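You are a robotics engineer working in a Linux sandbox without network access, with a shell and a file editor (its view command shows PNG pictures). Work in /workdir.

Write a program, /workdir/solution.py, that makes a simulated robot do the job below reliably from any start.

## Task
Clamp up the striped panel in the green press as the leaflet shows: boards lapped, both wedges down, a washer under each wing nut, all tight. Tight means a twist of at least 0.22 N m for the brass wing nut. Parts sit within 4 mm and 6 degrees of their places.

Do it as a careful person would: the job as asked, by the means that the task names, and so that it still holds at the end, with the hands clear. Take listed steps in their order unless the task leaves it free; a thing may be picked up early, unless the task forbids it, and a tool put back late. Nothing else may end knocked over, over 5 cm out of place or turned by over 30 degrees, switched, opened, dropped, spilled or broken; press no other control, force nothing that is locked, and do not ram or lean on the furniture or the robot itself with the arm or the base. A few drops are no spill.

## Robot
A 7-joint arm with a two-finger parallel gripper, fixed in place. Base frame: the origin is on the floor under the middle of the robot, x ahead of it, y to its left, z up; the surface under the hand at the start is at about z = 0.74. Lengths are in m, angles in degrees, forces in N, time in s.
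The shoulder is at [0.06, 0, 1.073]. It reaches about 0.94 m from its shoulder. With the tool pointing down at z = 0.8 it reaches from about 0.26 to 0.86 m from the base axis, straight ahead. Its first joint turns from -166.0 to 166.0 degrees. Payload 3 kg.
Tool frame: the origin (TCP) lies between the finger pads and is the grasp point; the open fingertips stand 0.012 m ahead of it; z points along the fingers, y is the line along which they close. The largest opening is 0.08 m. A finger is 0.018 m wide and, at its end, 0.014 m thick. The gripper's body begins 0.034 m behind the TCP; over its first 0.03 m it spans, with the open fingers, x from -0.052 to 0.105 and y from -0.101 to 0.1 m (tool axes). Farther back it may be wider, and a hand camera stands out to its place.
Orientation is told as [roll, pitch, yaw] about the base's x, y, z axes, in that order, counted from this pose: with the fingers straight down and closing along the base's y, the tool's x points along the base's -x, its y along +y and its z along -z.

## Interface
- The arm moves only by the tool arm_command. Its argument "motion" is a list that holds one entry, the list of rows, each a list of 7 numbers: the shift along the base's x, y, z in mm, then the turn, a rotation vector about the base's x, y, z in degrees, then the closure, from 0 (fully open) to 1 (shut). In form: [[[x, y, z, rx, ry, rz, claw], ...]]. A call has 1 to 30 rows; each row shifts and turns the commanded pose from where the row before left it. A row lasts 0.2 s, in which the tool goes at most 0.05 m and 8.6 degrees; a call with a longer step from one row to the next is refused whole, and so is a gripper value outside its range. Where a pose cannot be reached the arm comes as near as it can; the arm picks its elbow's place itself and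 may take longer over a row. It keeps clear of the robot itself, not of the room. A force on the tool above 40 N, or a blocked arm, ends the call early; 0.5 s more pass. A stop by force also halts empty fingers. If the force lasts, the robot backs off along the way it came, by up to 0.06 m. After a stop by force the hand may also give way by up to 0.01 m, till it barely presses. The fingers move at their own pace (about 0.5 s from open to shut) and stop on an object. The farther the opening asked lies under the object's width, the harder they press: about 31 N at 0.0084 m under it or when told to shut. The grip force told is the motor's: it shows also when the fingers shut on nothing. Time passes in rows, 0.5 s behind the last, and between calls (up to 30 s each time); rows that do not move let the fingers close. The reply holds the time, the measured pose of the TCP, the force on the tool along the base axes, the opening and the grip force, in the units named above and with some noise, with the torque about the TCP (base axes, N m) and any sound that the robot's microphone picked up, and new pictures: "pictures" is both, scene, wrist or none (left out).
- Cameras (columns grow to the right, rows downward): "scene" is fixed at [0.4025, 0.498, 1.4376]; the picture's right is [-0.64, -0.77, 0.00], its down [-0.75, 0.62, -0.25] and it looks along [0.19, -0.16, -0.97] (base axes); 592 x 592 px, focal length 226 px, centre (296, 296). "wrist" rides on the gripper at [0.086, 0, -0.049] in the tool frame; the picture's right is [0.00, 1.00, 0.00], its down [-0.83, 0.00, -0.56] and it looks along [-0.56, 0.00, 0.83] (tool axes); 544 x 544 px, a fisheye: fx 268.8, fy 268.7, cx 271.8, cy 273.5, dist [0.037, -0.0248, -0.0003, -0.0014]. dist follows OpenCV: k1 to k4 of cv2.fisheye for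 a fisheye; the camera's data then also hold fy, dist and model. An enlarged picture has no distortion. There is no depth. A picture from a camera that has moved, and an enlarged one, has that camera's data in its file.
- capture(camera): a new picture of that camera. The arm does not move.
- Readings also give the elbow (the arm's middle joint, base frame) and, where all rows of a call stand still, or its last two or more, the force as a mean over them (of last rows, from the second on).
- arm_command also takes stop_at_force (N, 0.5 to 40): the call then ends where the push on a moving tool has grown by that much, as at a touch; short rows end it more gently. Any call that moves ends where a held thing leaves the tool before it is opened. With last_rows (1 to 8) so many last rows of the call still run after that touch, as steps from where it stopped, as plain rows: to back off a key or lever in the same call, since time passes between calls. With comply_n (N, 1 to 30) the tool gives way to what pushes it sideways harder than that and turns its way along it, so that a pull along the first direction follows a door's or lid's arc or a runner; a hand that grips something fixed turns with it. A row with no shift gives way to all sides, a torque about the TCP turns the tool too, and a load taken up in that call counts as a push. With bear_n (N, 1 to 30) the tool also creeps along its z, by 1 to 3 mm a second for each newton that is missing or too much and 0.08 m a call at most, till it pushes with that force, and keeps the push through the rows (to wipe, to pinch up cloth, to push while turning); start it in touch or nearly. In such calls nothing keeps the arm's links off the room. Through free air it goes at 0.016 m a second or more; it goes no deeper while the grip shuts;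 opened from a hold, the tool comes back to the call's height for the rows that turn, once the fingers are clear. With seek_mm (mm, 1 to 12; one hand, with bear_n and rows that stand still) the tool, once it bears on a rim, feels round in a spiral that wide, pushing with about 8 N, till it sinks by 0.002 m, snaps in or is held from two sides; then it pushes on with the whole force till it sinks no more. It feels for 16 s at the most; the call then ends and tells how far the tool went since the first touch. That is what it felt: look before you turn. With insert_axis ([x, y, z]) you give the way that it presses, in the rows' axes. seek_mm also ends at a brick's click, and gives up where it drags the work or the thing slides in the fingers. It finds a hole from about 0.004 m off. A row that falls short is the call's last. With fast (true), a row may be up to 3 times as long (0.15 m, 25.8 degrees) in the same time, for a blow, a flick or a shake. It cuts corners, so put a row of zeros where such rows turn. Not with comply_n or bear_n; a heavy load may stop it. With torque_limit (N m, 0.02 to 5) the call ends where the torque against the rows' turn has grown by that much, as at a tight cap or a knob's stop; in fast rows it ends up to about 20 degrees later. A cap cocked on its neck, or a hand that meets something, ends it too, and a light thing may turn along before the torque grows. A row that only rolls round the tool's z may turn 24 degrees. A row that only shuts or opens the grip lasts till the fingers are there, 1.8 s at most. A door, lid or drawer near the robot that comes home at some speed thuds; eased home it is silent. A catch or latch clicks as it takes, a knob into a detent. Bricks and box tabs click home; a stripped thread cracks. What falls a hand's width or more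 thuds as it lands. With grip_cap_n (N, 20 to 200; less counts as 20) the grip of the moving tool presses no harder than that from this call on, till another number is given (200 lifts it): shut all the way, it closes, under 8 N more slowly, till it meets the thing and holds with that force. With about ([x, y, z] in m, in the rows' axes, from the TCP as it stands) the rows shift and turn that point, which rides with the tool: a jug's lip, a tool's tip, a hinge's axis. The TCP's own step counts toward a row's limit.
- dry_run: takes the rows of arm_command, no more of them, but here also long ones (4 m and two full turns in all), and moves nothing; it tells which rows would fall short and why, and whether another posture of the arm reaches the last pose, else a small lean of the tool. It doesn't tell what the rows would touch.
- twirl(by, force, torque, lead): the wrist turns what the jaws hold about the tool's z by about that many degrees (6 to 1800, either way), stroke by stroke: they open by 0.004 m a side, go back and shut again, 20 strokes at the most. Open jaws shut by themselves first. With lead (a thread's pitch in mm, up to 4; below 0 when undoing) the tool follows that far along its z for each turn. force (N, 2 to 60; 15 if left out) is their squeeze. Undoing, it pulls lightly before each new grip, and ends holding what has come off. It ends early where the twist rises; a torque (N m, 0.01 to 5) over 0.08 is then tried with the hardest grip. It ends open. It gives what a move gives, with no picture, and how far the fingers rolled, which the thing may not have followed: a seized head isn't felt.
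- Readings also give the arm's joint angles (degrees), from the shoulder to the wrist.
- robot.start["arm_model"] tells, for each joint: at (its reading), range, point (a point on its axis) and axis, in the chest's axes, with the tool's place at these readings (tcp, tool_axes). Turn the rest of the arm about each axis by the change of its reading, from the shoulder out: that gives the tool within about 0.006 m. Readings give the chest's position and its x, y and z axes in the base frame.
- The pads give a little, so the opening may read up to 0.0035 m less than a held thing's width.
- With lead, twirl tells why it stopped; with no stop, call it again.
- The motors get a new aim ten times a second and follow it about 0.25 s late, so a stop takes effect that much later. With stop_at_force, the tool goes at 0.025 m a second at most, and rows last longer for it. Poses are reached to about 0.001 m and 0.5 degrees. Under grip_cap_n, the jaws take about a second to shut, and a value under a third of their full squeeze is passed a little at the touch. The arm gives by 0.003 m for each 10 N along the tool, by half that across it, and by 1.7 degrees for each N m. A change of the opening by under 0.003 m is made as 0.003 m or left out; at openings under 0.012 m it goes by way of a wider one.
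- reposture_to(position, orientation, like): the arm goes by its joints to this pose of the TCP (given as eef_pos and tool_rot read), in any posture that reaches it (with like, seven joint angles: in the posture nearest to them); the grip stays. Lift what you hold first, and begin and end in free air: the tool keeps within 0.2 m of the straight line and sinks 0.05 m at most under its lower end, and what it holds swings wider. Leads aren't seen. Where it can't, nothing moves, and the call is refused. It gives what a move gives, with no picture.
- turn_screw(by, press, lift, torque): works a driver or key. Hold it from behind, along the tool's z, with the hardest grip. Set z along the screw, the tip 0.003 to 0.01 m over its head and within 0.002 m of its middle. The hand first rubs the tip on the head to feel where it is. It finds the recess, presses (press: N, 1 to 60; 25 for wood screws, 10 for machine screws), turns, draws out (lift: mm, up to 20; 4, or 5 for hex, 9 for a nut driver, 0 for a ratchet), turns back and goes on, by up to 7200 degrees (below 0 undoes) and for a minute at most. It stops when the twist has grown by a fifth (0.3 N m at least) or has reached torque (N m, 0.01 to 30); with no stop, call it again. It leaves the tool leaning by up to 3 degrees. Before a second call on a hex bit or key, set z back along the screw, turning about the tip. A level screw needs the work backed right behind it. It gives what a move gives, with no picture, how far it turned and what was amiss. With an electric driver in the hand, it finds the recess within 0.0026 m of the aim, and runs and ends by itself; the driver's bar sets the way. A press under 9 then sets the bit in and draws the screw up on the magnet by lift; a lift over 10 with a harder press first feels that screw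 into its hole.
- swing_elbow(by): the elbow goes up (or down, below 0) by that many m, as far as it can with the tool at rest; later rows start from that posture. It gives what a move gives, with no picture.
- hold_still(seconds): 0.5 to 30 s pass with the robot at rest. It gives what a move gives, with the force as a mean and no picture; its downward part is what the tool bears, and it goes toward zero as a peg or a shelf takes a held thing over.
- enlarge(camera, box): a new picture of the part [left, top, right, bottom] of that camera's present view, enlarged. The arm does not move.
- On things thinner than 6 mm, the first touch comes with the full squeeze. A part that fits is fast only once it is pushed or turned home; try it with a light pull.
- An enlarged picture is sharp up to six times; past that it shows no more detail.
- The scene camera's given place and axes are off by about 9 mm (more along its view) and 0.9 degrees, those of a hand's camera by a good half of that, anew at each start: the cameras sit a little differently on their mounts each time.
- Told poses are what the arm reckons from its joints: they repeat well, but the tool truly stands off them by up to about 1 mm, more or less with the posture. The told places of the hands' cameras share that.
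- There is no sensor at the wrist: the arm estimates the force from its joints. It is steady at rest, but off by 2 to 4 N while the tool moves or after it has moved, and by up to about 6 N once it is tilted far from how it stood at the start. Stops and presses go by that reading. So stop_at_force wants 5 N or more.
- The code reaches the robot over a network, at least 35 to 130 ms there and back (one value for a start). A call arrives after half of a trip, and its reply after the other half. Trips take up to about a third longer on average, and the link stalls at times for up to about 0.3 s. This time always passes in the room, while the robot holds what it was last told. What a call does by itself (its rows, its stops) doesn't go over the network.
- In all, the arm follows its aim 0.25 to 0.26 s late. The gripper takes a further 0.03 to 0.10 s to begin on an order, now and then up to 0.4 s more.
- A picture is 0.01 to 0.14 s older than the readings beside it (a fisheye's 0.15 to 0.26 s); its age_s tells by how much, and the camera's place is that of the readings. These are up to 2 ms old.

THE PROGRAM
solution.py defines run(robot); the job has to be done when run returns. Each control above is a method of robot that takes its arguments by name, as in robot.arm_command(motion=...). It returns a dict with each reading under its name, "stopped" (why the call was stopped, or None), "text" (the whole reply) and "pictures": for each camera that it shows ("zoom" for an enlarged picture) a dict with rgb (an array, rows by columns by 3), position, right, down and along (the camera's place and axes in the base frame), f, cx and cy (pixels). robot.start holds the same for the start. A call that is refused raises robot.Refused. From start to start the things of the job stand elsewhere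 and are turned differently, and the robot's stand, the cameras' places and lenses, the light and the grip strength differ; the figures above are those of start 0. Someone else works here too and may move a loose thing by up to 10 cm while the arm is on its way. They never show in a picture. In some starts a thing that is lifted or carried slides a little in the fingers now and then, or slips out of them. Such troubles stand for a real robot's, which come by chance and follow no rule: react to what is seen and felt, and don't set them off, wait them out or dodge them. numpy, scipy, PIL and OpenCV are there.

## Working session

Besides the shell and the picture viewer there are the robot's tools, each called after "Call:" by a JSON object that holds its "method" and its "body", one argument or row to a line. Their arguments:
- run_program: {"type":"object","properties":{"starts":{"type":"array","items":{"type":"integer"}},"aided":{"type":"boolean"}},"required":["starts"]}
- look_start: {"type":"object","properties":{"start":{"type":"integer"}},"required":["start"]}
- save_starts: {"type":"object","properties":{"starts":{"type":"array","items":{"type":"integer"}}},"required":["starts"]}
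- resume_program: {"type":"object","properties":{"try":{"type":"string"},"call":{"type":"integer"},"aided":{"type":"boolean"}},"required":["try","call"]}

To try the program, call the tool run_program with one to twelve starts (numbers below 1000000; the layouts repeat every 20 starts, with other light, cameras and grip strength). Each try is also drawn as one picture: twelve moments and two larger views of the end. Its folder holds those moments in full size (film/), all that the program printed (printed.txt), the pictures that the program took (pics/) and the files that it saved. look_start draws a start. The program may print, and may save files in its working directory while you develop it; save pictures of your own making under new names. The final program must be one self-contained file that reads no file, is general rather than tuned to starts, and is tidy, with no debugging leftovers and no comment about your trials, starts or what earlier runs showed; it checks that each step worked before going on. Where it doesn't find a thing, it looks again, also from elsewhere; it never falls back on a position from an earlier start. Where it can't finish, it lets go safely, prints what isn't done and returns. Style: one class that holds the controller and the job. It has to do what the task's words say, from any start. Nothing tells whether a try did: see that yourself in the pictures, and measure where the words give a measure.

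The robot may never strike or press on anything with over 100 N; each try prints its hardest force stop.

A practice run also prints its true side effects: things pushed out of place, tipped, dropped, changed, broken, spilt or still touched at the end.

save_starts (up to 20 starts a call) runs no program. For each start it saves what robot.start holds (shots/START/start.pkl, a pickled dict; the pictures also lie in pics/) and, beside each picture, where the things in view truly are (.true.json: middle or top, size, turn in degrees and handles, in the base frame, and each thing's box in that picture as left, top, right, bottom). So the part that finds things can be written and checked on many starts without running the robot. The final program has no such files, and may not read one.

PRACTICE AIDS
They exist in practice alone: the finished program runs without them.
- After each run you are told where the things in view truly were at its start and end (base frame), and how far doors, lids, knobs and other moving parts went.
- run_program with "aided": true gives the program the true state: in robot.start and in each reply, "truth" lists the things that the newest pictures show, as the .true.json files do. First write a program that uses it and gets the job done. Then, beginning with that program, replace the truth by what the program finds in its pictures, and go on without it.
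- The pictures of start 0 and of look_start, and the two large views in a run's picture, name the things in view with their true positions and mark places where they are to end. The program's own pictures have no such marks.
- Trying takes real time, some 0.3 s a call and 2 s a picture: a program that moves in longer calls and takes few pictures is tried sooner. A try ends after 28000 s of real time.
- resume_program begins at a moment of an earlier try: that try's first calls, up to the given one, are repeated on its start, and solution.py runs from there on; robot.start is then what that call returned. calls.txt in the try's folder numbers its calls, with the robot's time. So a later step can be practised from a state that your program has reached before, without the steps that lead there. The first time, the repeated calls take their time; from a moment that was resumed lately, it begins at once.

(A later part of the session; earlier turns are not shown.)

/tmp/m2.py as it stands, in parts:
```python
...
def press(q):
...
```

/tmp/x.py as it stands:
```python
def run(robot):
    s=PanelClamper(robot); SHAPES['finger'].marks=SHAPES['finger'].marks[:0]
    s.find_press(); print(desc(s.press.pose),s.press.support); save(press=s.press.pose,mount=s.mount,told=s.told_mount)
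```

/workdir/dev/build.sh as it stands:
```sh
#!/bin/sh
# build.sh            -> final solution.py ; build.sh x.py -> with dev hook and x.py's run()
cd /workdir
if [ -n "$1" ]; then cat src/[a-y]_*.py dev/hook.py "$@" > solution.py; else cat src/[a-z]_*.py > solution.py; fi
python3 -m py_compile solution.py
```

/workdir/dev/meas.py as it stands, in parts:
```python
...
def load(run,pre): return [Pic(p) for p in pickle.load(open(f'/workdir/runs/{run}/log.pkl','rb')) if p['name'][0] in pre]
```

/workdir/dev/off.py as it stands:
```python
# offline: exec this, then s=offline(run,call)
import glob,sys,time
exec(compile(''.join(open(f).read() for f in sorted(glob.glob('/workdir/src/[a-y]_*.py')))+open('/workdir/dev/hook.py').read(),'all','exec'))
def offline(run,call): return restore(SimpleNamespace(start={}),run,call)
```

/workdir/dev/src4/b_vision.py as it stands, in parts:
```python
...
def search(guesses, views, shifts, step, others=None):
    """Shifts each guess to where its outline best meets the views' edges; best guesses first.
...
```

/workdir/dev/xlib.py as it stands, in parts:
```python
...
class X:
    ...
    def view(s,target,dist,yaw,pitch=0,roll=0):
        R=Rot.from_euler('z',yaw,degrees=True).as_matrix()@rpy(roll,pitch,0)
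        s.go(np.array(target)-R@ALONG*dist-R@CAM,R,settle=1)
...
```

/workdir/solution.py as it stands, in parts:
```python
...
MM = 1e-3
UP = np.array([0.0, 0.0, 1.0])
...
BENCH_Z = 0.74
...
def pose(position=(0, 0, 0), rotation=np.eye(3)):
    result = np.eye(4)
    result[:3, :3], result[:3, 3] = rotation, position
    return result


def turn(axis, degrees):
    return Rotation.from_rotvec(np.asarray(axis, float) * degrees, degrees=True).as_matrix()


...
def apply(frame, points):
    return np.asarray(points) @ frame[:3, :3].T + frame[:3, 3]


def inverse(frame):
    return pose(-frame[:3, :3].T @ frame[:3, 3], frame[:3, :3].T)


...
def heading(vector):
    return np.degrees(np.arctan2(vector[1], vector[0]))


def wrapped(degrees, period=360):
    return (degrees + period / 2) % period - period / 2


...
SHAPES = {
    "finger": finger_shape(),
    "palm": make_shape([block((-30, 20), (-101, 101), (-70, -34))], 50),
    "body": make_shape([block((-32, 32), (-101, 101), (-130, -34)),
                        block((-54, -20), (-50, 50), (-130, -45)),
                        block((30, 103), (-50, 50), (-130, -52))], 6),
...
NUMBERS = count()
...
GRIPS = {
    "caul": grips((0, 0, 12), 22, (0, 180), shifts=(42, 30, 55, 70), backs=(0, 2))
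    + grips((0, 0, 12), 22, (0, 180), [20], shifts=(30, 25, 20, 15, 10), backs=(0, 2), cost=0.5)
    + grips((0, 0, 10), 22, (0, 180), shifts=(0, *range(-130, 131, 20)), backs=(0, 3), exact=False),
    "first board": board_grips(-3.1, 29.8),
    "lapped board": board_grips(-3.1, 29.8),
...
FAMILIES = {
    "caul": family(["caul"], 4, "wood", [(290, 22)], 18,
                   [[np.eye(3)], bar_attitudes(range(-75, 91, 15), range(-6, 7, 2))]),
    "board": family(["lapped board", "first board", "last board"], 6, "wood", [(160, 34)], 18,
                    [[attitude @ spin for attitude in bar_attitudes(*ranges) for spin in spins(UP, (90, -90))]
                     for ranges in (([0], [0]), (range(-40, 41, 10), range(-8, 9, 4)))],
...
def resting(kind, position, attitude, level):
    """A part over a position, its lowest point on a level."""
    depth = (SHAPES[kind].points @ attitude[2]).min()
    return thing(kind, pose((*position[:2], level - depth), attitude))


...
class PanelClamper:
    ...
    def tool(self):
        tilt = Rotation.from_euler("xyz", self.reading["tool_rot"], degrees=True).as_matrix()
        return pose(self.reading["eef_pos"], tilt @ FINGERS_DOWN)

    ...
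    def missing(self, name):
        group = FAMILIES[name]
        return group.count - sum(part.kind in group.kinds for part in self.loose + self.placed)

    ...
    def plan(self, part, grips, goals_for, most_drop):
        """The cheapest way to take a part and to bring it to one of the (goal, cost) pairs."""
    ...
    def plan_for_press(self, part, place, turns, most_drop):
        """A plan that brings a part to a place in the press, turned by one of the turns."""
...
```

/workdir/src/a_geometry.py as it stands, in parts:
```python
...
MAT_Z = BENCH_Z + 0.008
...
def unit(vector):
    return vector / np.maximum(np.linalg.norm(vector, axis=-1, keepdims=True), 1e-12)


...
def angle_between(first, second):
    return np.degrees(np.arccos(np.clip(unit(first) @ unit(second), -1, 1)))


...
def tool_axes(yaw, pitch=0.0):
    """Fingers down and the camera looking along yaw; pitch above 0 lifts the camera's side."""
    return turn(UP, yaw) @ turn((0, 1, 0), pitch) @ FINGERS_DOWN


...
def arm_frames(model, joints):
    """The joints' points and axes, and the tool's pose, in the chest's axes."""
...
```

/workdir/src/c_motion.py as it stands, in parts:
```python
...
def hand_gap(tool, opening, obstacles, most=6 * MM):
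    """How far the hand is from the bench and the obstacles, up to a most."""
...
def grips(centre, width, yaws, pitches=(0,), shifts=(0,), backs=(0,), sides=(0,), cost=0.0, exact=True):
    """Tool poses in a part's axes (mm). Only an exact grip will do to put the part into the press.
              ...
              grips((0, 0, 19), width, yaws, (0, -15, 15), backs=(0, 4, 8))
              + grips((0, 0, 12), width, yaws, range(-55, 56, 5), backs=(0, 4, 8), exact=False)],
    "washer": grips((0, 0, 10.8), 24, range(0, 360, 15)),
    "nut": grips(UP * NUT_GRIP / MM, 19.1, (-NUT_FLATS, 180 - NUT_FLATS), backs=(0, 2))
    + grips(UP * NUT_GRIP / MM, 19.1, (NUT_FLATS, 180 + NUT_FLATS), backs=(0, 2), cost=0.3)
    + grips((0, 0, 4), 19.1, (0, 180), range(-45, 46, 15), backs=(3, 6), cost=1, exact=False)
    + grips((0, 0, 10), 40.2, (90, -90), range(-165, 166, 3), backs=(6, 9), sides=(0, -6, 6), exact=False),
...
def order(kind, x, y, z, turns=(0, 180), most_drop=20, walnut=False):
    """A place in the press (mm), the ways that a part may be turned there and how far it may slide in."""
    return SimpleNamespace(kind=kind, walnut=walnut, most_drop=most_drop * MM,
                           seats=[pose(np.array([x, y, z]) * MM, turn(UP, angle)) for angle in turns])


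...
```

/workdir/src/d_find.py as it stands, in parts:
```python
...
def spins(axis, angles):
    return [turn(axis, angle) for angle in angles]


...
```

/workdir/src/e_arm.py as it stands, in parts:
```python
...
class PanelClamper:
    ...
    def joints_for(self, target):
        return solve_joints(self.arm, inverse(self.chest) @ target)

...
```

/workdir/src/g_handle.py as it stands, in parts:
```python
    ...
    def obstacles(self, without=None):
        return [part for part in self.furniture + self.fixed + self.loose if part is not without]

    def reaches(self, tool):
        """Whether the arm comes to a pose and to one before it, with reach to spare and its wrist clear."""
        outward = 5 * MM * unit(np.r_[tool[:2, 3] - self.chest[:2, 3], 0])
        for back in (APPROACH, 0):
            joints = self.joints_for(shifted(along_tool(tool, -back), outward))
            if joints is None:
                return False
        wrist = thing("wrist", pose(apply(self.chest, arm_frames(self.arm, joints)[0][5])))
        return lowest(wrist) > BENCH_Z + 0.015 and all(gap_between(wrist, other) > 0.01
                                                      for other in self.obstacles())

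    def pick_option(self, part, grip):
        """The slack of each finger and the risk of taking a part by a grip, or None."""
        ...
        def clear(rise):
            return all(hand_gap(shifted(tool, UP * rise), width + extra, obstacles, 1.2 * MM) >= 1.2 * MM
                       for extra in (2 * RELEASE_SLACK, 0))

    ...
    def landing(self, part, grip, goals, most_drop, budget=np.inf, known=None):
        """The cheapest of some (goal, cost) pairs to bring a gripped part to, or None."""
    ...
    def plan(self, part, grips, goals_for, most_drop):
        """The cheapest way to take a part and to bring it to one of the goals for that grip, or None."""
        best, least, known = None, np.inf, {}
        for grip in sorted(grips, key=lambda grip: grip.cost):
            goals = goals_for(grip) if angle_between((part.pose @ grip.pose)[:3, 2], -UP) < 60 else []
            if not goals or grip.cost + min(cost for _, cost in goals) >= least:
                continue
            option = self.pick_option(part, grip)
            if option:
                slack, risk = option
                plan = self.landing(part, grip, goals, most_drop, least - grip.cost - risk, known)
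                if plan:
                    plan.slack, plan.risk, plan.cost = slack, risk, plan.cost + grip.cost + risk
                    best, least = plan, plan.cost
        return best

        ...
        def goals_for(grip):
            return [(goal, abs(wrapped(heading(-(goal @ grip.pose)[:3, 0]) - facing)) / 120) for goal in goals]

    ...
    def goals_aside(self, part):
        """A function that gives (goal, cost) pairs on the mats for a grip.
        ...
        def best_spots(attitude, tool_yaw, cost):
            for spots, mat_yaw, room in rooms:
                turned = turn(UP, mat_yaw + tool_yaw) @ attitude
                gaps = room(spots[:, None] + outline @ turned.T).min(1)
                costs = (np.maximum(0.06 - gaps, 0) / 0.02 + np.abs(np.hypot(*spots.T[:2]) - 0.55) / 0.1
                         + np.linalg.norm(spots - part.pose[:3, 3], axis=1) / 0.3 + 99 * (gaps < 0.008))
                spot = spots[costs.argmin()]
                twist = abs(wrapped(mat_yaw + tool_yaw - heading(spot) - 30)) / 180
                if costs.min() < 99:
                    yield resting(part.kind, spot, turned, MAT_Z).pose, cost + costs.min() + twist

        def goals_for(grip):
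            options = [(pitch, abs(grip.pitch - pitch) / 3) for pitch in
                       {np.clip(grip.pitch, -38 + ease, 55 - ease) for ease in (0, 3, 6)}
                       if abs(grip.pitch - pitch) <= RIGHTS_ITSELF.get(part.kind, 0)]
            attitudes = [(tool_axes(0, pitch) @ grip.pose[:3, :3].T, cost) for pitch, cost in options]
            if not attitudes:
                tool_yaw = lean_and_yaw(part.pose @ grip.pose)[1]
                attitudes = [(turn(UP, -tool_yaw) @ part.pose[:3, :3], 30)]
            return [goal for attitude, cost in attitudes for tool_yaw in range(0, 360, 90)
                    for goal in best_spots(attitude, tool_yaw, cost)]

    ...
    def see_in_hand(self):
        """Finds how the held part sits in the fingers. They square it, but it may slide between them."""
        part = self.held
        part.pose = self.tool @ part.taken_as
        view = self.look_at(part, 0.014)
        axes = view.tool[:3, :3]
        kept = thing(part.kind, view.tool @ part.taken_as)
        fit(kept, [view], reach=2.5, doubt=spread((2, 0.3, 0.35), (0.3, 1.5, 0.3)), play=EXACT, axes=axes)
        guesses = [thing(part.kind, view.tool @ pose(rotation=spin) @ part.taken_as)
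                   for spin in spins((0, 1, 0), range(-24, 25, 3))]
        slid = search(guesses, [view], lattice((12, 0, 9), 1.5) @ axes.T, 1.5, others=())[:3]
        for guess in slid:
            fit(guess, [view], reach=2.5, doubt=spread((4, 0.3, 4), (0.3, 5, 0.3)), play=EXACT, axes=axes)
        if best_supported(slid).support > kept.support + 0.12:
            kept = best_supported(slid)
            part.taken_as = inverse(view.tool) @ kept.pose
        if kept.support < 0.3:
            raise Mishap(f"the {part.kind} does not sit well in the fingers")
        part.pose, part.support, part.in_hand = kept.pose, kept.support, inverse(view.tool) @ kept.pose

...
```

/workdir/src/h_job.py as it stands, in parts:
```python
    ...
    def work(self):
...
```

```bash
cd /workdir && cat > dev/hook.py <<'E'


import pickle as _pk, time as _tm, os as _os, traceback as _tb
cv2.setNumThreads(1)
np.set_printoptions(precision=2,suppress=True,linewidth=170)
LOG=[]; NOTES=[]; CALLS=[0]; KEYS={'stopped','text','time_s','eef_pos','tool_rot','force','ft_torque','gripper_width','gripper_force','joint angles','elbow','chest position','chest axes','pictures'}
def desc(T): return f"{T[:3,3]*1e3} {Rotation.from_matrix(T[:3,:3]).as_euler('xyz',degrees=True).round(1)}"
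class Counting:
    def __init__(s,r): s._r=r
    def __getattr__(s,n):
        a=getattr(s._r,n)
        if n in('start','Refused'): return a
        def f(**k):
            CALLS[0]+=1; r=a(**k)
            if r.get('stopped'): print('   [%d] %s stopped: %s'%(CALLS[0],n,r['stopped']),r.get('eef_pos'),r.get('force'),r.get('ft_torque'),r.get('gripper_width'))
            if set(r)-KEYS: print('   [%d] extra:'%CALLS[0],{k:r[k] for k in set(r)-KEYS})
            return r
        return f
def _wrap(name,after=None,before=None):
    old=getattr(PanelClamper,name)
    def f(self,*a,**k):
        t=_tm.process_time(); b=before(self,*a,**k) if before else None
        r=old(self,*a,**k)
        if after: after(self,r,b,_tm.process_time()-t,*a,**k)
        return r
    setattr(PanelClamper,name,f)
def _lk(self,v,b,t,*a,**k):
    LOG.append(SimpleNamespace(**{k:x for k,x in vars(v).items() if k in('f','centre','tool','camera','opening')},jpg=cv2.imencode('.jpg',v.rgb[...,::-1],[1,94])[1],tag=getattr(self,'tag',''),call=CALLS[0],parts=[]))
_wrap('look',_lk)
def _mark(*parts): LOG[-1].parts+=[(p.kind,p.pose.copy()) for p in parts]
def _tag(t):
    def f(self,*a,**k): self.tag=t if isinstance(t,str) else t(self,*a,**k)
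    return f
def P(self,T): return desc(inverse(self.press.pose)@T)
_N={}
_identify=identify
def identify(group,rough,levels,views,others):
    p=_identify(group,rough,levels,views,others); _N.clear(); _N.update(rough=rough,levels=levels,others=[(o.kind,o.pose) for o in others],part=p); return p
_fit=fit; FITS=[]
def fit(part,*a,**k):
    r=_fit(part,*a,**k); FITS.append(part); del FITS[:-20]; return r
def _ex(self,r,b,t,name,rough):
    n=dict(_N); p=n.pop('part'); p=r or p; NOTES.append(dict(n,name=name,tag=self.tag,kind=p.kind,pose=p.pose,support=p.support,walnut=p.walnut))
    print(f'[{CALLS[0]}]',self.tag,p.kind,'W' if p.walnut else '',P(self,p.pose),'sup %.2f'%p.support,np.array([x.merit for x in FITS[-8::2]]) if hasattr(p,'merit') else '','cpu %.1f'%t,'' if r else 'REJECTED')
_wrap('examine',_ex,_tag(lambda s,name,rough:f'{name}{len(NOTES)}'))
_wrap('survey',None,_tag(lambda s,*a:f'survey{CALLS[0]}'))
_wrap('find_press',lambda s,*a:print('press',desc(s.press.pose),'%.2f'%s.press.support),_tag('press'))
_wrap('find_press_again',None,_tag('press2'))
_wrap('locate_leaflet',lambda s,*a:print('leaflet',[(P(s,f.pose),round(f.support,2)) for f in s.furniture]),_tag('leaflet'))
def _sa(self,r,b,t,part): _mark(part); print(f'  [{CALLS[0]}] again',(part.pose-b)[:3,3]*1e3,'rot %.1f'%np.degrees(Rotation.from_matrix(part.pose[:3,:3]@b[:3,:3].T).magnitude()),'sup %.2f'%part.support)
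def _sab(self,part): self.tag='again'; return part.pose.copy()
_wrap('see_again',_sa,_sab)
def _ih(self,r,b,t):
    p=self.held; _mark(p); d=p.in_hand@p.grip.pose; print(f'  [{CALLS[0]}] in hand',d[:3,3]*1e3,Rotation.from_matrix(d[:3,:3]).as_rotvec(degrees=True),'sup',np.array([x.support for x in FITS[-4:]]),'open %.1f'%(self.opening*1e3),'SLID' if p.taken_as is not b else '')
def _ihb(s): s.tag='hand'; return s.held.taken_as
_wrap('see_in_hand',_ih,_ihb)
def _dr(self,r,b,t,view,*a,**k):
    q=view.tool[:3,3]; LOG[-1].parts.append(('press',self.press.pose)); print('     press moved',(apply(inverse(b),q)-apply(inverse(self.press.pose),q))[:2]*1e3,'sup %.2f'%FITS[-1].support)
_wrap('follow_press',_dr,lambda s,*a,**k:s.press.pose.copy())
def _sp(self,r,b,t,part,goal,*a,**k): _mark(part); print(f'  [{CALLS[0]}] placed',part.kind,P(self,part.pose),'sup %.2f'%part.support,'' if r else 'NOT OK')
_wrap('see_placed',_sp,_tag('placed'))
def _pl(self,r,b,t,part,*a,**k): print('  plan',part.kind,P(self,part.pose),'none' if r is None else f'grip {desc(r.grip.pose)} slack {r.slack*1e3:.1f} drop {r.drop*1e3:.1f} risk {r.risk:.1f} cost {r.cost:.1f} to {P(self,r.goal)}','cpu %.1f'%t)
_wrap('plan',_pl)
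def _sn(self,r,b,t,nut): _mark(nut); print(f'    [{CALLS[0]}] nut gap %.2f'%(r*1e3),'yaw off %.0f'%wrapped(heading(nut.pose[:3,0])-b,180),'sup %.2f %.2f'%(nut.support,FITS[-1].support),'washer z %.2f'%((inverse(self.press.pose)@FITS[-1].pose)[2,3]*1e3))
def _snb(s,nut): s.tag='nut'; return heading(nut.pose[:3,0])
_wrap('see_nut',_sn,_snb)
def _st(t): return lambda s,r,*a,**k: print(f'    [{CALLS[0]}] {t}',r if isinstance(r,(bool,np.bool_)) else '',P(s,s.tool),np.array(s.reading['force']),'Tz %.2f'%s.reading['ft_torque'][2],'open %.1f'%(s.opening*1e3))
for _n in('twist','insert','close_panel'): _wrap(_n,_st(_n))
_wrap('press_wedge',lambda s,r,b,t,w: print('  wedge',r,desc(w.seat)))
_wrap('install',lambda s,r,*a,**k: checkpoint(s,r.kind))
_wrap('get_ready',lambda s,r,*a,**k: checkpoint(s,'stock '+str({n:s.missing(n) for n in FAMILIES if s.missing(n)})))
def _slim(x):
    if isinstance(x,list): return [_slim(y) for y in x]
    if isinstance(x,SimpleNamespace) and hasattr(x,'kind'): return SimpleNamespace(**{k:v for k,v in vars(x).items() if k not in('shape','rivals')})
    return x
def _fat(x):
    if isinstance(x,list): return [_fat(y) for y in x]
    if isinstance(x,SimpleNamespace) and hasattr(x,'kind'): x.shape=SHAPES[x.kind]; x.number=next(NUMBERS)
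    return x
T0=_tm.time()
def checkpoint(s,name=''):
    d={k:_slim(v) for k,v in vars(s).items() if k not in('robot','reading')}; d['lens']={k:v for k,v in s.lens.items() if k!='rgb'}
    d['reading']={k:v for k,v in s.reading.items() if k!='pictures'}
    _pk.dump(d,open(f'ck_{CALLS[0]}.pkl','wb')); print(f'== call {CALLS[0]} t={s.reading["time_s"]:.0f} cpu={_tm.process_time():.0f} real={_tm.time()-T0:.0f}',name)
def restore(robot,run,call,at=None):
    s=PanelClamper.__new__(PanelClamper)
    for k,v in _pk.load(open(f'/workdir/runs/{run}/ck_{call}.pkl','rb')).items(): setattr(s,k,_fat(v))
    s.robot=Counting(robot); CALLS[0]=at or call
    if 'eef_pos' in robot.start: s.reading=robot.start
    return s
def save(s=None,**more):
    if s is not None and s.press: more.update(press=s.press.pose,mount=s.mount,furniture=[(f.kind,f.pose) for f in s.furniture])
    _pk.dump(dict(views=LOG,notes=NOTES,**more),open('log.pkl','wb'))
E
cat > dev/full.py <<'E'
def run(robot):
    s=PanelClamper(Counting(robot))
    try: s.work()
    except Exception: print(_tb.format_exc())
    finally: checkpoint(s,'end'); save(s)
E
dev/build.sh dev/full.py && python3 -m pyflakes solution.py 2>/dev/null | head; cat > /tmp/t1.py <<'E'
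exec(open('/workdir/dev/off.py').read())
s=offline('015_start0',166); s.wanted=None
for o in [order('caul',0,56,8.3),order('first board',-82.5,0,23.3,(0,),8,True),order('wedge',97.4,22,30,most_drop=8),order('washer',132,56,48.4,range(0,360,15),8),order('nut',132,56,63.1,range(0,360,15),0)]:
    p=[p for p in s.loose if p.kind==o.kind][0]
    s.plan_for_press(p,o)
    s.plan(p,GRIPS[p.kind],s.goals_aside(p),3*MM)
print('lying')
for kind,att in (('nut',turn((1,0,0),124)),('wedge',turn((1,0,0),90))):
  for yaw in (0,90,180,270):
    p=[p for p in s.loose if p.kind==kind][0]
    p.pose=resting(kind,apply(s.press.pose,(.2,-.17,0)),turn(UP,yaw)@att,BENCH_Z).pose
    s.plan(p,GRIPS[p.kind],s.goals_aside(p),3*MM)
E
python3 /tmp/t1.py
```

```text
  plan caul [319.76  -8.75  -3.52] [ 0.   0.  85.5] grip [-42.   0.  12.] [180.   0. 180.] slack 5.0 drop 14.5 risk 0.0 cost 3.7 to [ 0.  56.   8.3] [  0.   0. 180.] cpu 1.6
  plan caul [319.76  -8.75  -3.52] [ 0.   0.  85.5] grip [-42.   0.  12.] [180.   0. 180.] slack 5.0 drop 0.0 risk 0.0 cost 2.2 to [319.69  -8.12  -3.12] [-0.  -0.1 85.5] cpu 0.7
  plan first board [-220.7    59.73   -4.82] [ 0.2 -0.2  1. ] grip [-3.1 40.  14.2] [-180.    0.   90.] slack 5.0 drop 2.0 risk 0.8 cost 4.0 to [-82.5   0.   23.3] [0. 0. 0.] cpu 0.1
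  plan first board [-220.7    59.73   -4.82] [ 0.2 -0.2  1. ] grip [-3.1 40.  14.2] [-180.    0.   90.] slack 5.0 drop 0.0 risk 0.8 cost 6.2 to [-224.97  -33.08   -4.66] [ 0.1 -0.   0.5] cpu 0.5
  plan wedge [-239.83 -147.77   14.14] [  0.1   0.1 140.8] grip [ 0.  0. 19.] [180.   0. -90.] slack 3.2 drop 0.0 risk 0.3 cost 0.3 to [97.4 22.  30. ] [0. 0. 0.] cpu 0.0
  plan wedge [-239.83 -147.77   14.14] [  0.1   0.1 140.8] grip [ 0.  0. 19.] [180.   0. 180.] slack 5.0 drop 0.0 risk 0.0 cost 1.9 to [-254.06 -138.36   14.35] [  -0.1    0.  -179.5] cpu 2.8
  plan washer [440.08 120.25  -0.32] [-0.1 -0.2 83.8] grip [ 0.   0.  10.8] [180.   0. 180.] slack 5.0 drop 0.0 risk 0.0 cost 0.0 to [132.   56.   48.4] [ 0.  0. 90.] cpu 0.2
  plan washer [440.08 120.25  -0.32] [-0.1 -0.2 83.8] grip [ 0.   0.  10.8] [180.   0. 180.] slack 5.0 drop 0.5 risk 0.0 cost 3.2 to [418.48 -91.12  -9.16] [-0.  -0.1 85.5] cpu 0.4
  plan nut [427.74 -36.77  -6.  ] [ -0.5   0.  175.6] none cpu 0.0
  plan nut [427.74 -36.77  -6.  ] [ -0.5   0.  175.6] grip [ 0.  0. 16.] [180.   0. -90.] slack 5.0 drop 0.0 risk 0.0 cost 4.4 to [422.01 -46.26  -5.6 ] [ 0.1 -0.  -4.5] cpu 5.6
lying
  plan nut [ 200.01 -169.99   -8.41] [124.   -0.1  83.1] none cpu 4.1
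  plan nut [ 200.01 -169.99   -8.41] [123.9   0.  173.1] none cpu 4.2
  plan nut [ 200.01 -169.99   -8.41] [124.    0.1 -96.9] none cpu 4.1
  plan nut [ 200.01 -169.99   -8.41] [124.1  -0.   -6.9] grip [0.   7.28 4.71] [  0. -54.  90.] slack 5.0 drop 0.0 risk 1.0 cost 41.4 to [422.01 -46.27  -0.11] [124.1  -0.   -4.5] cpu 4.3
  plan wedge [ 200.01 -169.99   -8.4 ] [90.  -0.1 83.1] none cpu 0.4
  plan wedge [ 200.01 -169.99   -8.4 ] [ 89.9   0.  173.1] none cpu 0.4
  plan wedge [ 200.01 -169.99   -8.4 ] [ 90.    0.1 -96.9] none cpu 0.4
  plan wedge [ 200.01 -169.99   -8.4 ] [90.1 -0.  -6.9] none cpu 0.4
```

```bash
cd /workdir && cat > /tmp/t1.py <<'E'
exec(open('/workdir/dev/off.py').read())
s=offline('015_start0',166); s.wanted=None
p=[p for p in s.loose if p.kind=='nut'][0]
for g in GRIPS['nut'][:4]:
    t=p.pose@g.pose
    print(desc(g.pose),[[round(hand_gap(t,g.width+2*k*MM,[o])*1e3,1) for o in s.obstacles()] for k in (5,3.2,2)], s.pick_option(p,g))
print([o.kind for o in s.obstacles()])
print('lying')
s.loose=[p for p in s.loose if p.kind in('nut','wedge')]
for kind,att in (('nut',turn((1,0,0),124)),('wedge',turn((1,0,0),90))):
  for yaw in (0,90,180,270):
    p=[p for p in s.loose if p.kind==kind][0]
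    p.pose=resting(kind,apply(s.press.pose,(.5,-.17,0)),turn(UP,yaw)@att,BENCH_Z).pose
    s.plan(p,GRIPS[p.kind],s.goals_aside(p),3*MM)
E
python3 /tmp/t1.py
```

```text
[ 0.   0.  10.5] [180.    0.  157.5] [[6.0, np.float64(3.4), 6.0, 6.0, 6.0, 6.0, 6.0, 6.0, 6.0, 6.0, 6.0, 6.0, 6.0, 6.0, 6.0, 6.0, 6.0, 6.0, 6.0, np.float64(-2.0), np.float64(5.0)], [6.0, np.float64(3.4), 6.0, 6.0, 6.0, 6.0, 6.0, 6.0, 6.0, 6.0, 6.0, 6.0, 6.0, 6.0, 6.0, 6.0, 6.0, 6.0, 6.0, np.float64(-1.2), np.float64(3.2)], [6.0, np.float64(3.4), 6.0, 6.0, 6.0, 6.0, 6.0, 6.0, 6.0, 6.0, 6.0, 6.0, 6.0, 6.0, 6.0, 6.0, 6.0, 6.0, 6.0, np.float64(-0.1), np.float64(2.0)]] None
[ 0.   0.  12.5] [180.    0.  157.5] [[6.0, np.float64(5.4), 6.0, 6.0, 6.0, 6.0, 6.0, 6.0, 6.0, 6.0, 6.0, 6.0, 6.0, 6.0, 6.0, 6.0, 6.0, 6.0, 6.0, np.float64(-1.9), np.float64(5.0)], [6.0, np.float64(5.4), 6.0, 6.0, 6.0, 6.0, 6.0, 6.0, 6.0, 6.0, 6.0, 6.0, 6.0, 6.0, 6.0, 6.0, 6.0, 6.0, 6.0, np.float64(-1.2), np.float64(3.2)], [6.0, np.float64(5.4), 6.0, 6.0, 6.0, 6.0, 6.0, 6.0, 6.0, 6.0, 6.0, 6.0, 6.0, 6.0, 6.0, 6.0, 6.0, 6.0, 6.0, np.float64(-0.1), np.float64(2.0)]] None
[ 0.   0.  10.5] [180.    0.  -22.5] [[6.0, np.float64(3.4), 6.0, 6.0, 6.0, 6.0, 6.0, 6.0, 6.0, 6.0, 6.0, 6.0, 6.0, 6.0, 6.0, 6.0, 6.0, 6.0, 6.0, np.float64(-2.0), np.float64(5.0)], [6.0, np.float64(3.4), 6.0, 6.0, 6.0, 6.0, 6.0, 6.0, 6.0, 6.0, 6.0, 6.0, 6.0, 6.0, 6.0, 6.0, 6.0, 6.0, 6.0, np.float64(-1.2), np.float64(3.2)], [6.0, np.float64(3.4), 6.0, 6.0, 6.0, 6.0, 6.0, 6.0, 6.0, 6.0, 6.0, 6.0, 6.0, 6.0, 6.0, 6.0, 6.0, 6.0, 6.0, np.float64(-0.1), np.float64(2.0)]] None
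[ 0.   0.  12.5] [180.    0.  -22.5] [[6.0, np.float64(5.4), 6.0, 6.0, 6.0, 6.0, 6.0, 6.0, 6.0, 6.0, 6.0, 6.0, 6.0, 6.0, 6.0, 6.0, 6.0, 6.0, 6.0, np.float64(-1.9), np.float64(5.0)], [6.0, np.float64(5.4), 6.0, 6.0, 6.0, 6.0, 6.0, 6.0, 6.0, 6.0, 6.0, 6.0, 6.0, 6.0, 6.0, 6.0, 6.0, 6.0, 6.0, np.float64(-1.2), np.float64(3.2)], [6.0, np.float64(5.4), 6.0, 6.0, 6.0, 6.0, 6.0, 6.0, 6.0, 6.0, 6.0, 6.0, 6.0, 6.0, 6.0, 6.0, 6.0, 6.0, 6.0, np.float64(-0.1), np.float64(2.0)]] None
['leaflet', 'mat', 'mat', 'press', 'caul', 'caul', 'caul', 'caul', 'first board', 'lapped board', 'last board', 'lapped board', 'lapped board', 'lapped board', 'wedge', 'wedge', 'washer', 'washer', 'washer', 'washer', 'nut']
lying
  plan nut [ 500.01 -169.99   -8.21] [124.   -0.1  83.1] grip [0. 9. 4.] [ 90. -90.   0.] slack 5.0 drop 1.5 risk 2.9 cost 23.7 to [349.59 -10.48  -1.12] [35.1 -0.  -4.5] cpu 3.9
  plan nut [ 500.01 -169.99   -8.21] [123.9   0.  173.1] grip [0. 9. 4.] [ 90. -90.   0.] slack 5.0 drop 1.5 risk 2.9 cost 23.7 to [349.59 -10.48  -1.12] [35.1 -0.  -4.5] cpu 3.9
  plan nut [ 500.01 -169.99   -8.21] [124.    0.1 -96.9] grip [0.   7.55 5.1 ] [ -0. -57.  90.] slack 5.0 drop 0.0 risk 0.8 cost 38.7 to [349.59 -10.48  -0.11] [124.1  -0.   -4.5] cpu 3.9
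  plan nut [ 500.01 -169.99   -8.21] [124.1  -0.   -6.9] grip [0. 9. 4.] [ 90. -90.   0.] slack 5.0 drop 1.5 risk 2.9 cost 23.7 to [349.59 -10.48  -1.12] [35.1 -0.  -4.5] cpu 3.9
  plan wedge [ 500.01 -169.99   -8.2 ] [90.  -0.1 83.1] none cpu 0.4
  plan wedge [ 500.01 -169.99   -8.2 ] [ 89.9   0.  173.1] grip [-0.    5.14 18.13] [-180.   40.   90.] slack 5.0 drop 0.0 risk 3.1 cost 8.6 to [378.31 -27.8   15.22] [  1.9   0.  175.5] cpu 0.4
  plan wedge [ 500.01 -169.99   -8.2 ] [ 90.    0.1 -96.9] none cpu 0.4
  plan wedge [ 500.01 -169.99   -8.2 ] [90.1 -0.  -6.9] none cpu 0.4all:1822: UserWarning: Gimbal lock detected. Setting third angle to zero since it is not possible to uniquely determine all angles.
```

```bash
cd /workdir && cat > /tmp/t1.py <<'E'
exec(open('/workdir/dev/off.py').read())
s=offline('015_start0',166); s.wanted=None
for r in (.35,.45,.55,.65,.75):
  print('r',r)
  for pitch in (-38,35,45,53):
    out=[]
    for yaw in range(-120,211,30):
        t=pose((r,0,BENCH_Z+.015),tool_axes(yaw,pitch)); j=s.joints_for(t)
        out.append('   --   ' if j is None else '%3.0f/%4.0f'%((apply(s.chest,arm_frames(s.arm,j)[0][5])[2]-BENCH_Z)*1e3,j[4]))
    print(pitch,' '.join(out))
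E
python3 /tmp/t1.py
```

```text
r 0.35
-38    --       --       --       --       --    232/ 143 232/ 107 232/  73 232/  43 232/  20 232/  -0 232/ -20
35 235/ 108 235/  74 234/  44 235/  20 235/  -0 235/ -20 234/ -44 235/ -74 235/-108 235/-144    --       --   
45 224/ 104 223/  70 223/  41 223/  19 224/  -0 223/ -19 223/ -41 223/ -70 224/-104 224/-140    --       --   
53 210/  99 210/  66 209/  39 210/  18 210/  -0 210/ -18 209/ -39 210/ -66 210/ -99 209/-136    --       --   
r 0.45
-38    --       --       --       --       --    232/ 139 230/ 100 229/  66 230/  39 232/  18 232/  -0 232/ -18
35 233/ 100 232/  66 233/  39 234/  18 235/  -0 234/ -18 233/ -39 232/ -66 233/-100 234/-139    --       --   
45 222/ 100 221/  66 221/  39 223/  18 224/  -0 223/ -18 221/ -39 221/ -66 222/-100 223/-140    --       --   
53 209/  99 208/  65 208/  38 209/  18 210/  -0 209/ -18 208/ -39 208/ -65 209/ -99 210/-138    --       --   
r 0.55
-38    --       --       --       --       --    229/ 131 225/  91 225/  59 228/  35 231/  16 232/  -0 231/ -16
35 227/  89 228/  58 230/  34 234/  16 235/  -0 234/ -16 230/ -34 228/ -58 227/ -89 231/-129    --       --   
45 218/  94 217/  61 219/  36 222/  17 224/  -0 222/ -17 219/ -36 217/ -61 219/ -94 222/-135    --       --   
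53 206/  96 204/  62 205/  37 208/  18 210/  -0 208/ -18 205/ -37 204/ -62 206/ -96 209/-137    --       --   
r 0.65
-38    --       --       --       --       --    222/ 117 217/  79 219/  52 224/  32 230/  15 232/  -0 230/ -15
35 219/  76 222/  50 227/  31 233/  15 235/  -0 233/ -15 227/ -31 222/ -50 219/ -76 222/-111 134/  -0    --   
45 211/  86 211/  56 215/  34 221/  17 224/  -0 221/ -17 215/ -34 211/ -56 212/ -86 217/-126    --       --   
53 200/  90 198/  59 201/  37 206/  19 210/  -0 206/ -19 201/ -37 198/ -59 200/ -91 206/-132    --       --   
r 0.75
-38    --       --       --       --    124/   0 204/  93 206/  66 212/  45 219/  29    --       --       --   
35 207/  62 215/  43 223/  28    --       --       --    223/ -28 215/ -43 207/ -62 202/ -84 134/   0    --   
45 201/  75 203/  50 208/  33    --       --       --    208/ -33 203/ -50 201/ -75 206/-109    --       --   
53 191/  82 189/  55    --       --       --       --       --    189/ -55 191/ -82 199/-121    --       --   
```

```bash
cd /workdir && cat > dev/ed.py <<'E'
import glob
def F(k): return glob.glob(f'/workdir/src/{k}_*.py')[0] if len(k)==1 else k
def sub(f,a,b,n=1):
    f=F(f); s=open(f).read(); assert s.count(a)==1 or (n==0 and a in s),(f,s.count(a),a); open(f,'w').write(s.replace(a,b))
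def swap(f,name,new):
    """replace a whole def (module level or method) by new text ('' deletes it)"""
    import re
    f=F(f); s=open(f).read(); m=re.search(r'^( *)def '+name+r'\(',s,re.M); ind=len(m.group(1))
    e=re.compile(r'\n+(?= {0,%d}\S)|\n*\Z'%ind).search(s,s.index('\n',m.end()))
    open(f,'w').write(s[:m.start()]+new.strip('\n')+s[e.start():] if new else s[:m.start()]+s[e.end():])
E
python3 - <<'E'
exec(open('/workdir/dev/ed.py').read())
sub('c','range(-55, 56, 5), backs=(0, 4, 8), exact=False)','range(-135, 136, 5), backs=(3, 7, 10), exact=False)')
sub('c','''    + grips(UP * NUT_GRIP / MM, 19.1, (NUT_FLATS, 180 + NUT_FLATS), backs=(0, 2), cost=0.3)
''','''    + grips(UP * NUT_GRIP / MM, 19.1, (NUT_FLATS, 180 + NUT_FLATS, 0, 180), backs=(0, 2), cost=0.3)
''')
sub('g','            if joints is None:\n                return False','            if joints is None or abs(joints[4]) > 115:\n                return False')
sub('g','[:16]','[:48]')
sub('g','''            goals = goals_for(grip) if angle_between((part.pose @ grip.pose)[:3, 2], -UP) < 60 else []
            if not goals or grip.cost + min(cost for _, cost in goals) >= least:
                continue
            option = self.pick_option(part, grip)
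            if option:
                slack, risk = option
                plan = self.landing(part, grip, goals, most_drop''','''            option = grip.cost < least and self.pick_option(part, grip)
            if option:
                slack, risk = option
                plan = self.landing(part, grip, goals_for(grip), most_drop''')
sub('g','{np.clip(grip.pitch, -38 + ease, 55 - ease) for ease in (0, 3, 6)}','{np.clip(grip.pitch, -46 + ease, 61 - ease) for ease in range(0, 13, 3)}')
sub('g','''                twist = abs(wrapped(mat_yaw + tool_yaw - heading(spot) - 30)) / 180
                if costs.min() < 99:
                    yield resting(part.kind, spot, turned, MAT_Z).pose, cost + costs.min() + twist''','''                twist = abs(wrapped(mat_yaw + tool_yaw - heading(spot) - 30)) / 180
                toward_robot = 3 * max(0.0, 0.3 - turned[:2, 2] @ unit(spot[:2])) * (turned[2, 2] < 0.5)
                if costs.min() < 99:
                    yield resting(part.kind, spot, turned, MAT_Z).pose, cost + costs.min() + twist + toward_robot''')
sub('g','''                   for spin in spins((0, 1, 0), range(-24, 25, 3))]''','''                   for spin in spins((0, 1, 0), range(-24, 25, 3))
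                   + spins(UP, (NUT_FLATS, -NUT_FLATS)) * (part.kind == "nut")]''')
E
dev/build.sh dev/full.py
```

```text
(no output)
```

Call:
{"method": "run_program", "body": {
  "starts": [0,14]
}}

```text
start 0: the program ran to its end; ended at 1002 s after 603 calls; force stops 13, the hardest at 221 N; side effects: none; picture: runs/027_start0/film.png
truly, at the start (base frame, m): walnut edge board middle [0.543, 0.47, 0.755], turned -82.0 degrees; pale lapped board middle [0.517, 0.66, 0.755], turned -82.0 degrees; walnut lapped board middle [0.288, 0.632, 0.755], turned -1.0 degrees; pale lapped board middle [0.534, 0.534, 0.755], turned -82.0 degrees; walnut lapped board middle [0.525, 0.597, 0.755], turned -82.0 degrees; pale edge board middle [0.398, 0.583, 0.755], turned 8.0 degrees; beech wedge middle [0.335, 0.464, 0.774], turned -123.0 degrees; beech wedge middle [0.321, 0.414, 0.774], turned 31.0 degrees; oak caul middle [0.536, 0.021, 0.756], turned 2.0 degrees; thick washer middle [0.564, -0.184, 0.758], turned -88.0 degrees; oak caul middle [0.538, -0.027, 0.756], turned 2.0 degrees; thick washer middle [0.604, -0.182, 0.758], turned -88.0 degrees; oak caul middle [0.54, -0.075, 0.756], turned 2.0 degrees; thick washer middle [0.643, -0.18, 0.758], turned -88.0 degrees; oak caul middle [0.542, -0.123, 0.756], turned 2.0 degrees; thick washer middle [0.683, -0.179, 0.758], turned -88.0 degrees
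truly, at the end (base frame, m): walnut edge board middle [0.489, 0.33, 0.783], turned -81.0 degrees; pale lapped board middle [0.603, -0.136, 0.755], turned -88.0 degrees; walnut lapped board middle [0.288, 0.632, 0.755], turned -1.0 degrees; pale lapped board middle [0.514, 0.3, 0.786], turned -82.0 degrees; walnut lapped board middle [0.525, 0.597, 0.755], turned -82.0 degrees; pale edge board middle [0.398, 0.583, 0.755], turned 8.0 degrees; beech wedge middle [0.335, 0.464, 0.774], turned -123.0 degrees; beech wedge middle [0.321, 0.414, 0.774], turned 31.0 degrees; oak caul middle [0.536, 0.021, 0.756], turned 2.0 degrees; thick washer middle [0.564, -0.184, 0.758], turned -88.0 degrees; oak caul middle [0.538, -0.027, 0.756], turned 2.0 degrees; thick washer middle [0.604, -0.182, 0.758], turned -88.0 degrees; oak caul middle [0.558, 0.256, 0.768], turned 99.0 degrees; thick washer middle [0.643, -0.18, 0.758], turned -88.0 degrees; oak caul middle [0.448, 0.238, 0.768], turned 99.0 degrees; thick washer middle [0.683, -0.179, 0.758], turned -88.0 degrees
tops so far': '12, the hardest at 76 N', "joints allow a turn about the tool's z of": [150.0, -240.0]}
   [592] extra: {'2.51 times; it has an f, cx and cy of its own': ''}
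[592] board42 first board  [431.36 197.02  -9.88] [  2.6  -2.1 -25.6] sup 0.14  cpu 2.4 REJECTED
   [593] extra: {'stops so far': '12, the hardest at 76 N', "joints allow a turn about the tool's z of": [80.0, -300.0]}
   [594] extra: {'mean force': [-0.35, -2.01, -1.01], 'stops so far': '12, the hardest at 76 N', "joints allow a turn about the tool's z of": [80.0, -300.0]}
   [595] extra: {'2.48 times; it has an f, cx and cy of its own': ''}
   [596] extra: {'mean force': [-0.76, 0.24, 0.41], 'stops so far': '12, the hardest at 76 N', "joints allow a turn about the tool's z of": [70.0, -280.0]}
   [597] extra: {'1.72 times; it has an f, cx and cy of its own': ''}
   [598] extra: {'mean force': [0.4, -0.33, -0.21], 'stops so far': '12, the hardest at 76 N', "joints allow a turn about the tool's z of": [60.0, -300.0]}
   [599] extra: {'2.50 times; it has an f, cx and cy of its own': ''}
[599] board43 last board  [-457.35 -234.04   -1.07] [   7.9  -18.8 -160.5] sup 0.10  cpu 2.4 REJECTED
   [600] arm_command stopped: stopped in row 6: the force on the tool passed its limit at 221 N (the readings are from after the stop); the commanded pose is now the measured one [0.0827, 0.7054, 0.8668] [0.1, -0.1, -0.3] [0.01, 0.14, -0.11] 0.08
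   [600] extra: {'stops so far': '13, the hardest at 221 N', "joints allow a turn about the tool's z of": [50.0, -330.0], 'stopped in row 6': 'the force on the tool passed its limit at 221 N (the readings are from after the stop); the commanded pose is now the measured one'}
A try with the lapped board failed: the arm was stopped on its way: stopped in row 6: the force on the tool passed its limit at 221 N (the readings are from after the stop); the commanded pose is now the measured one.
Stopped because the lapped board could not be put in its place. Not done: the boards, the wedges, the upper cauls, the washers, the wing nuts.
   [601] extra: {'mean force': [0.79, -0.72, -0.04], 'stops so far': '13, the hardest at 221 N', "joints allow a turn about the tool's z of": [50.0, -330.0]}
   [602] extra: {'stops so far': '13, the hardest at 221 N', "joints allow a turn about the tool's z of": [20.0, -330.0]}
   [603] extra: {'stops so far': '13, the hardest at 221 N', "joints allow a turn about the tool's z of": [100.0, -220.0]}
== call 603 t=1002 cpu=85 real=1425 end

start 14: the program ran to its end; ended at 1257 s after 860 calls; force stops 3, the hardest at 48 N; side effects: none; picture: runs/027_start14/film.png
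truly, at the start (base frame, m): walnut edge board middle [0.499, 0.424, 0.755], turned -82.0 degrees; pale lapped board middle [0.473, 0.614, 0.755], turned -82.0 degrees; walnut lapped board middle [0.285, 0.529, 0.755], turned 8.0 degrees; pale lapped board middle [0.49, 0.487, 0.755], turned -82.0 degrees; walnut lapped board middle [0.482, 0.551, 0.755], turned -82.0 degrees; pale edge board middle [0.354, 0.538, 0.755], turned 8.0 degrees; beech wedge middle [0.329, 0.406, 0.774], turned 130.0 degrees; beech wedge middle [0.279, 0.415, 0.774], turned -168.0 degrees; oak caul middle [0.486, 0.0, 0.756], turned 8.0 degrees; thick washer middle [0.536, -0.201, 0.758], turned -82.0 degrees; oak caul middle [0.493, -0.047, 0.756], turned 8.0 degrees; thick washer middle [0.575, -0.195, 0.758], turned -82.0 degrees; oak caul middle [0.5, -0.095, 0.756], turned 8.0 degrees; thick washer middle [0.614, -0.189, 0.758], turned -82.0 degrees; oak caul middle [0.507, -0.142, 0.756], turned 8.0 degrees; thick washer middle [0.653, -0.184, 0.758], turned -82.0 degrees
truly, at the end (base frame, m): walnut edge board middle [0.439, 0.282, 0.783], turned -79.0 degrees; pale lapped board middle [0.445, 0.253, 0.783], turned -79.0 degrees; walnut lapped board middle [0.285, 0.529, 0.755], turned 8.0 degrees; pale lapped board middle [0.565, -0.068, 0.755], turned 98.0 degrees; walnut lapped board middle [0.482, 0.551, 0.755], turned -82.0 degrees; pale edge board middle [0.354, 0.538, 0.755], turned 8.0 degrees; beech wedge middle [0.329, 0.406, 0.774], turned 130.0 degrees; beech wedge middle [0.279, 0.415, 0.774], turned -168.0 degrees; oak caul middle [0.486, 0.0, 0.756], turned 8.0 degrees; thick washer middle [0.536, -0.201, 0.758], turned -82.0 degrees; oak caul middle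 [0.399, 0.189, 0.768], turned 101.0 degrees; thick washer middle [0.575, -0.195, 0.758], turned -82.0 degrees; oak caul middle [0.51, 0.211, 0.768], turned 101.0 degrees; thick washer middle [0.614, -0.189, 0.758], turned -82.0 degrees; oak caul middle [0.507, -0.142, 0.756], turned 8.0 degrees; thick washer middle [0.653, -0.184, 0.758], turned -82.0 degrees
's z of": [30.0, -330.0], 'mean force': [0.69, 0.98, 1.77]}
   [843] extra: {'2.51 times; it has an f, cx and cy of its own': ''}
   [844] extra: {'stops so far': '3, the hardest at 48 N', "joints allow a turn about the tool's z of": [50.0, -310.0], 'mean force': [1.62, 0.78, 0.84]}
   [845] extra: {'1.69 times; it has an f, cx and cy of its own': ''}
   [846] extra: {'stops so far': '3, the hardest at 48 N', "joints allow a turn about the tool's z of": [0.0, -340.0], 'mean force': [1.54, -1.71, 0.67]}
   [847] extra: {'3.10 times; it has an f, cx and cy of its own': ''}
[847] board81 last board  [ 455.15 -249.77   -8.3 ] [  -8.8   45.6 -131.5] sup 0.11  cpu 2.4 REJECTED
   [848] extra: {'stops so far': '3, the hardest at 48 N', 'out of reach, approached as far as the arm can': 'row 4 (row 4: joint 4 at its end (1 is at the shoulder); short by 0.01 m and 6.0 degrees)', "joints allow a turn about the tool's z of": [110.0, -210.0]}
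   [849] extra: {'1.83 times; it has an f, cx and cy of its own': ''}
   [850] extra: {'stops so far': '3, the hardest at 48 N', "joints allow a turn about the tool's z of": [240.0, -180.0], 'mean force': [-0.28, 1.5, -0.18]}
   [851] extra: {'1.70 times; it has an f, cx and cy of its own': ''}
   [852] extra: {'stops so far': '3, the hardest at 48 N', "joints allow a turn about the tool's z of": [260.0, -70.0], 'mean force': [1.34, 1.26, 0.65]}
   [853] extra: {'2.52 times; it has an f, cx and cy of its own': ''}
[853] board82 last board  [ 429.   -297.89  -19.47] [  5.2  -4.2 179.6] sup 0.18  cpu 2.3 REJECTED
   [854] extra: {'stops so far': '3, the hardest at 48 N', "joints allow a turn about the tool's z of": [210.0, -150.0], 'mean force': [-0.78, 0.22, 0.2]}
   [855] extra: {'2.27 times; it has an f, cx and cy of its own': ''}
   [856] extra: {'stops so far': '3, the hardest at 48 N', "joints allow a turn about the tool's z of": [210.0, -160.0], 'mean force': [0.74, 0.67, 0.65]}
   [857] extra: {'1.70 times; it has an f, cx and cy of its own': ''}
   [858] extra: {'stops so far': '3, the hardest at 48 N', "joints allow a turn about the tool's z of": [180.0, -140.0], 'mean force': [1.35, 0.63, 1.13]}
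   [859] extra: {'2.52 times; it has an f, cx and cy of its own': ''}
[859] board83 first board  [ 524.88 -283.27    8.41] [-11.1 -37.1 -22.9] sup 0.09  cpu 2.4 REJECTED
   [860] extra: {'stops so far': '3, the hardest at 48 N', "joints allow a turn about the tool's z of": [150.0, -210.0]}
== call 860 t=1257 cpu=137 real=1854 end
```

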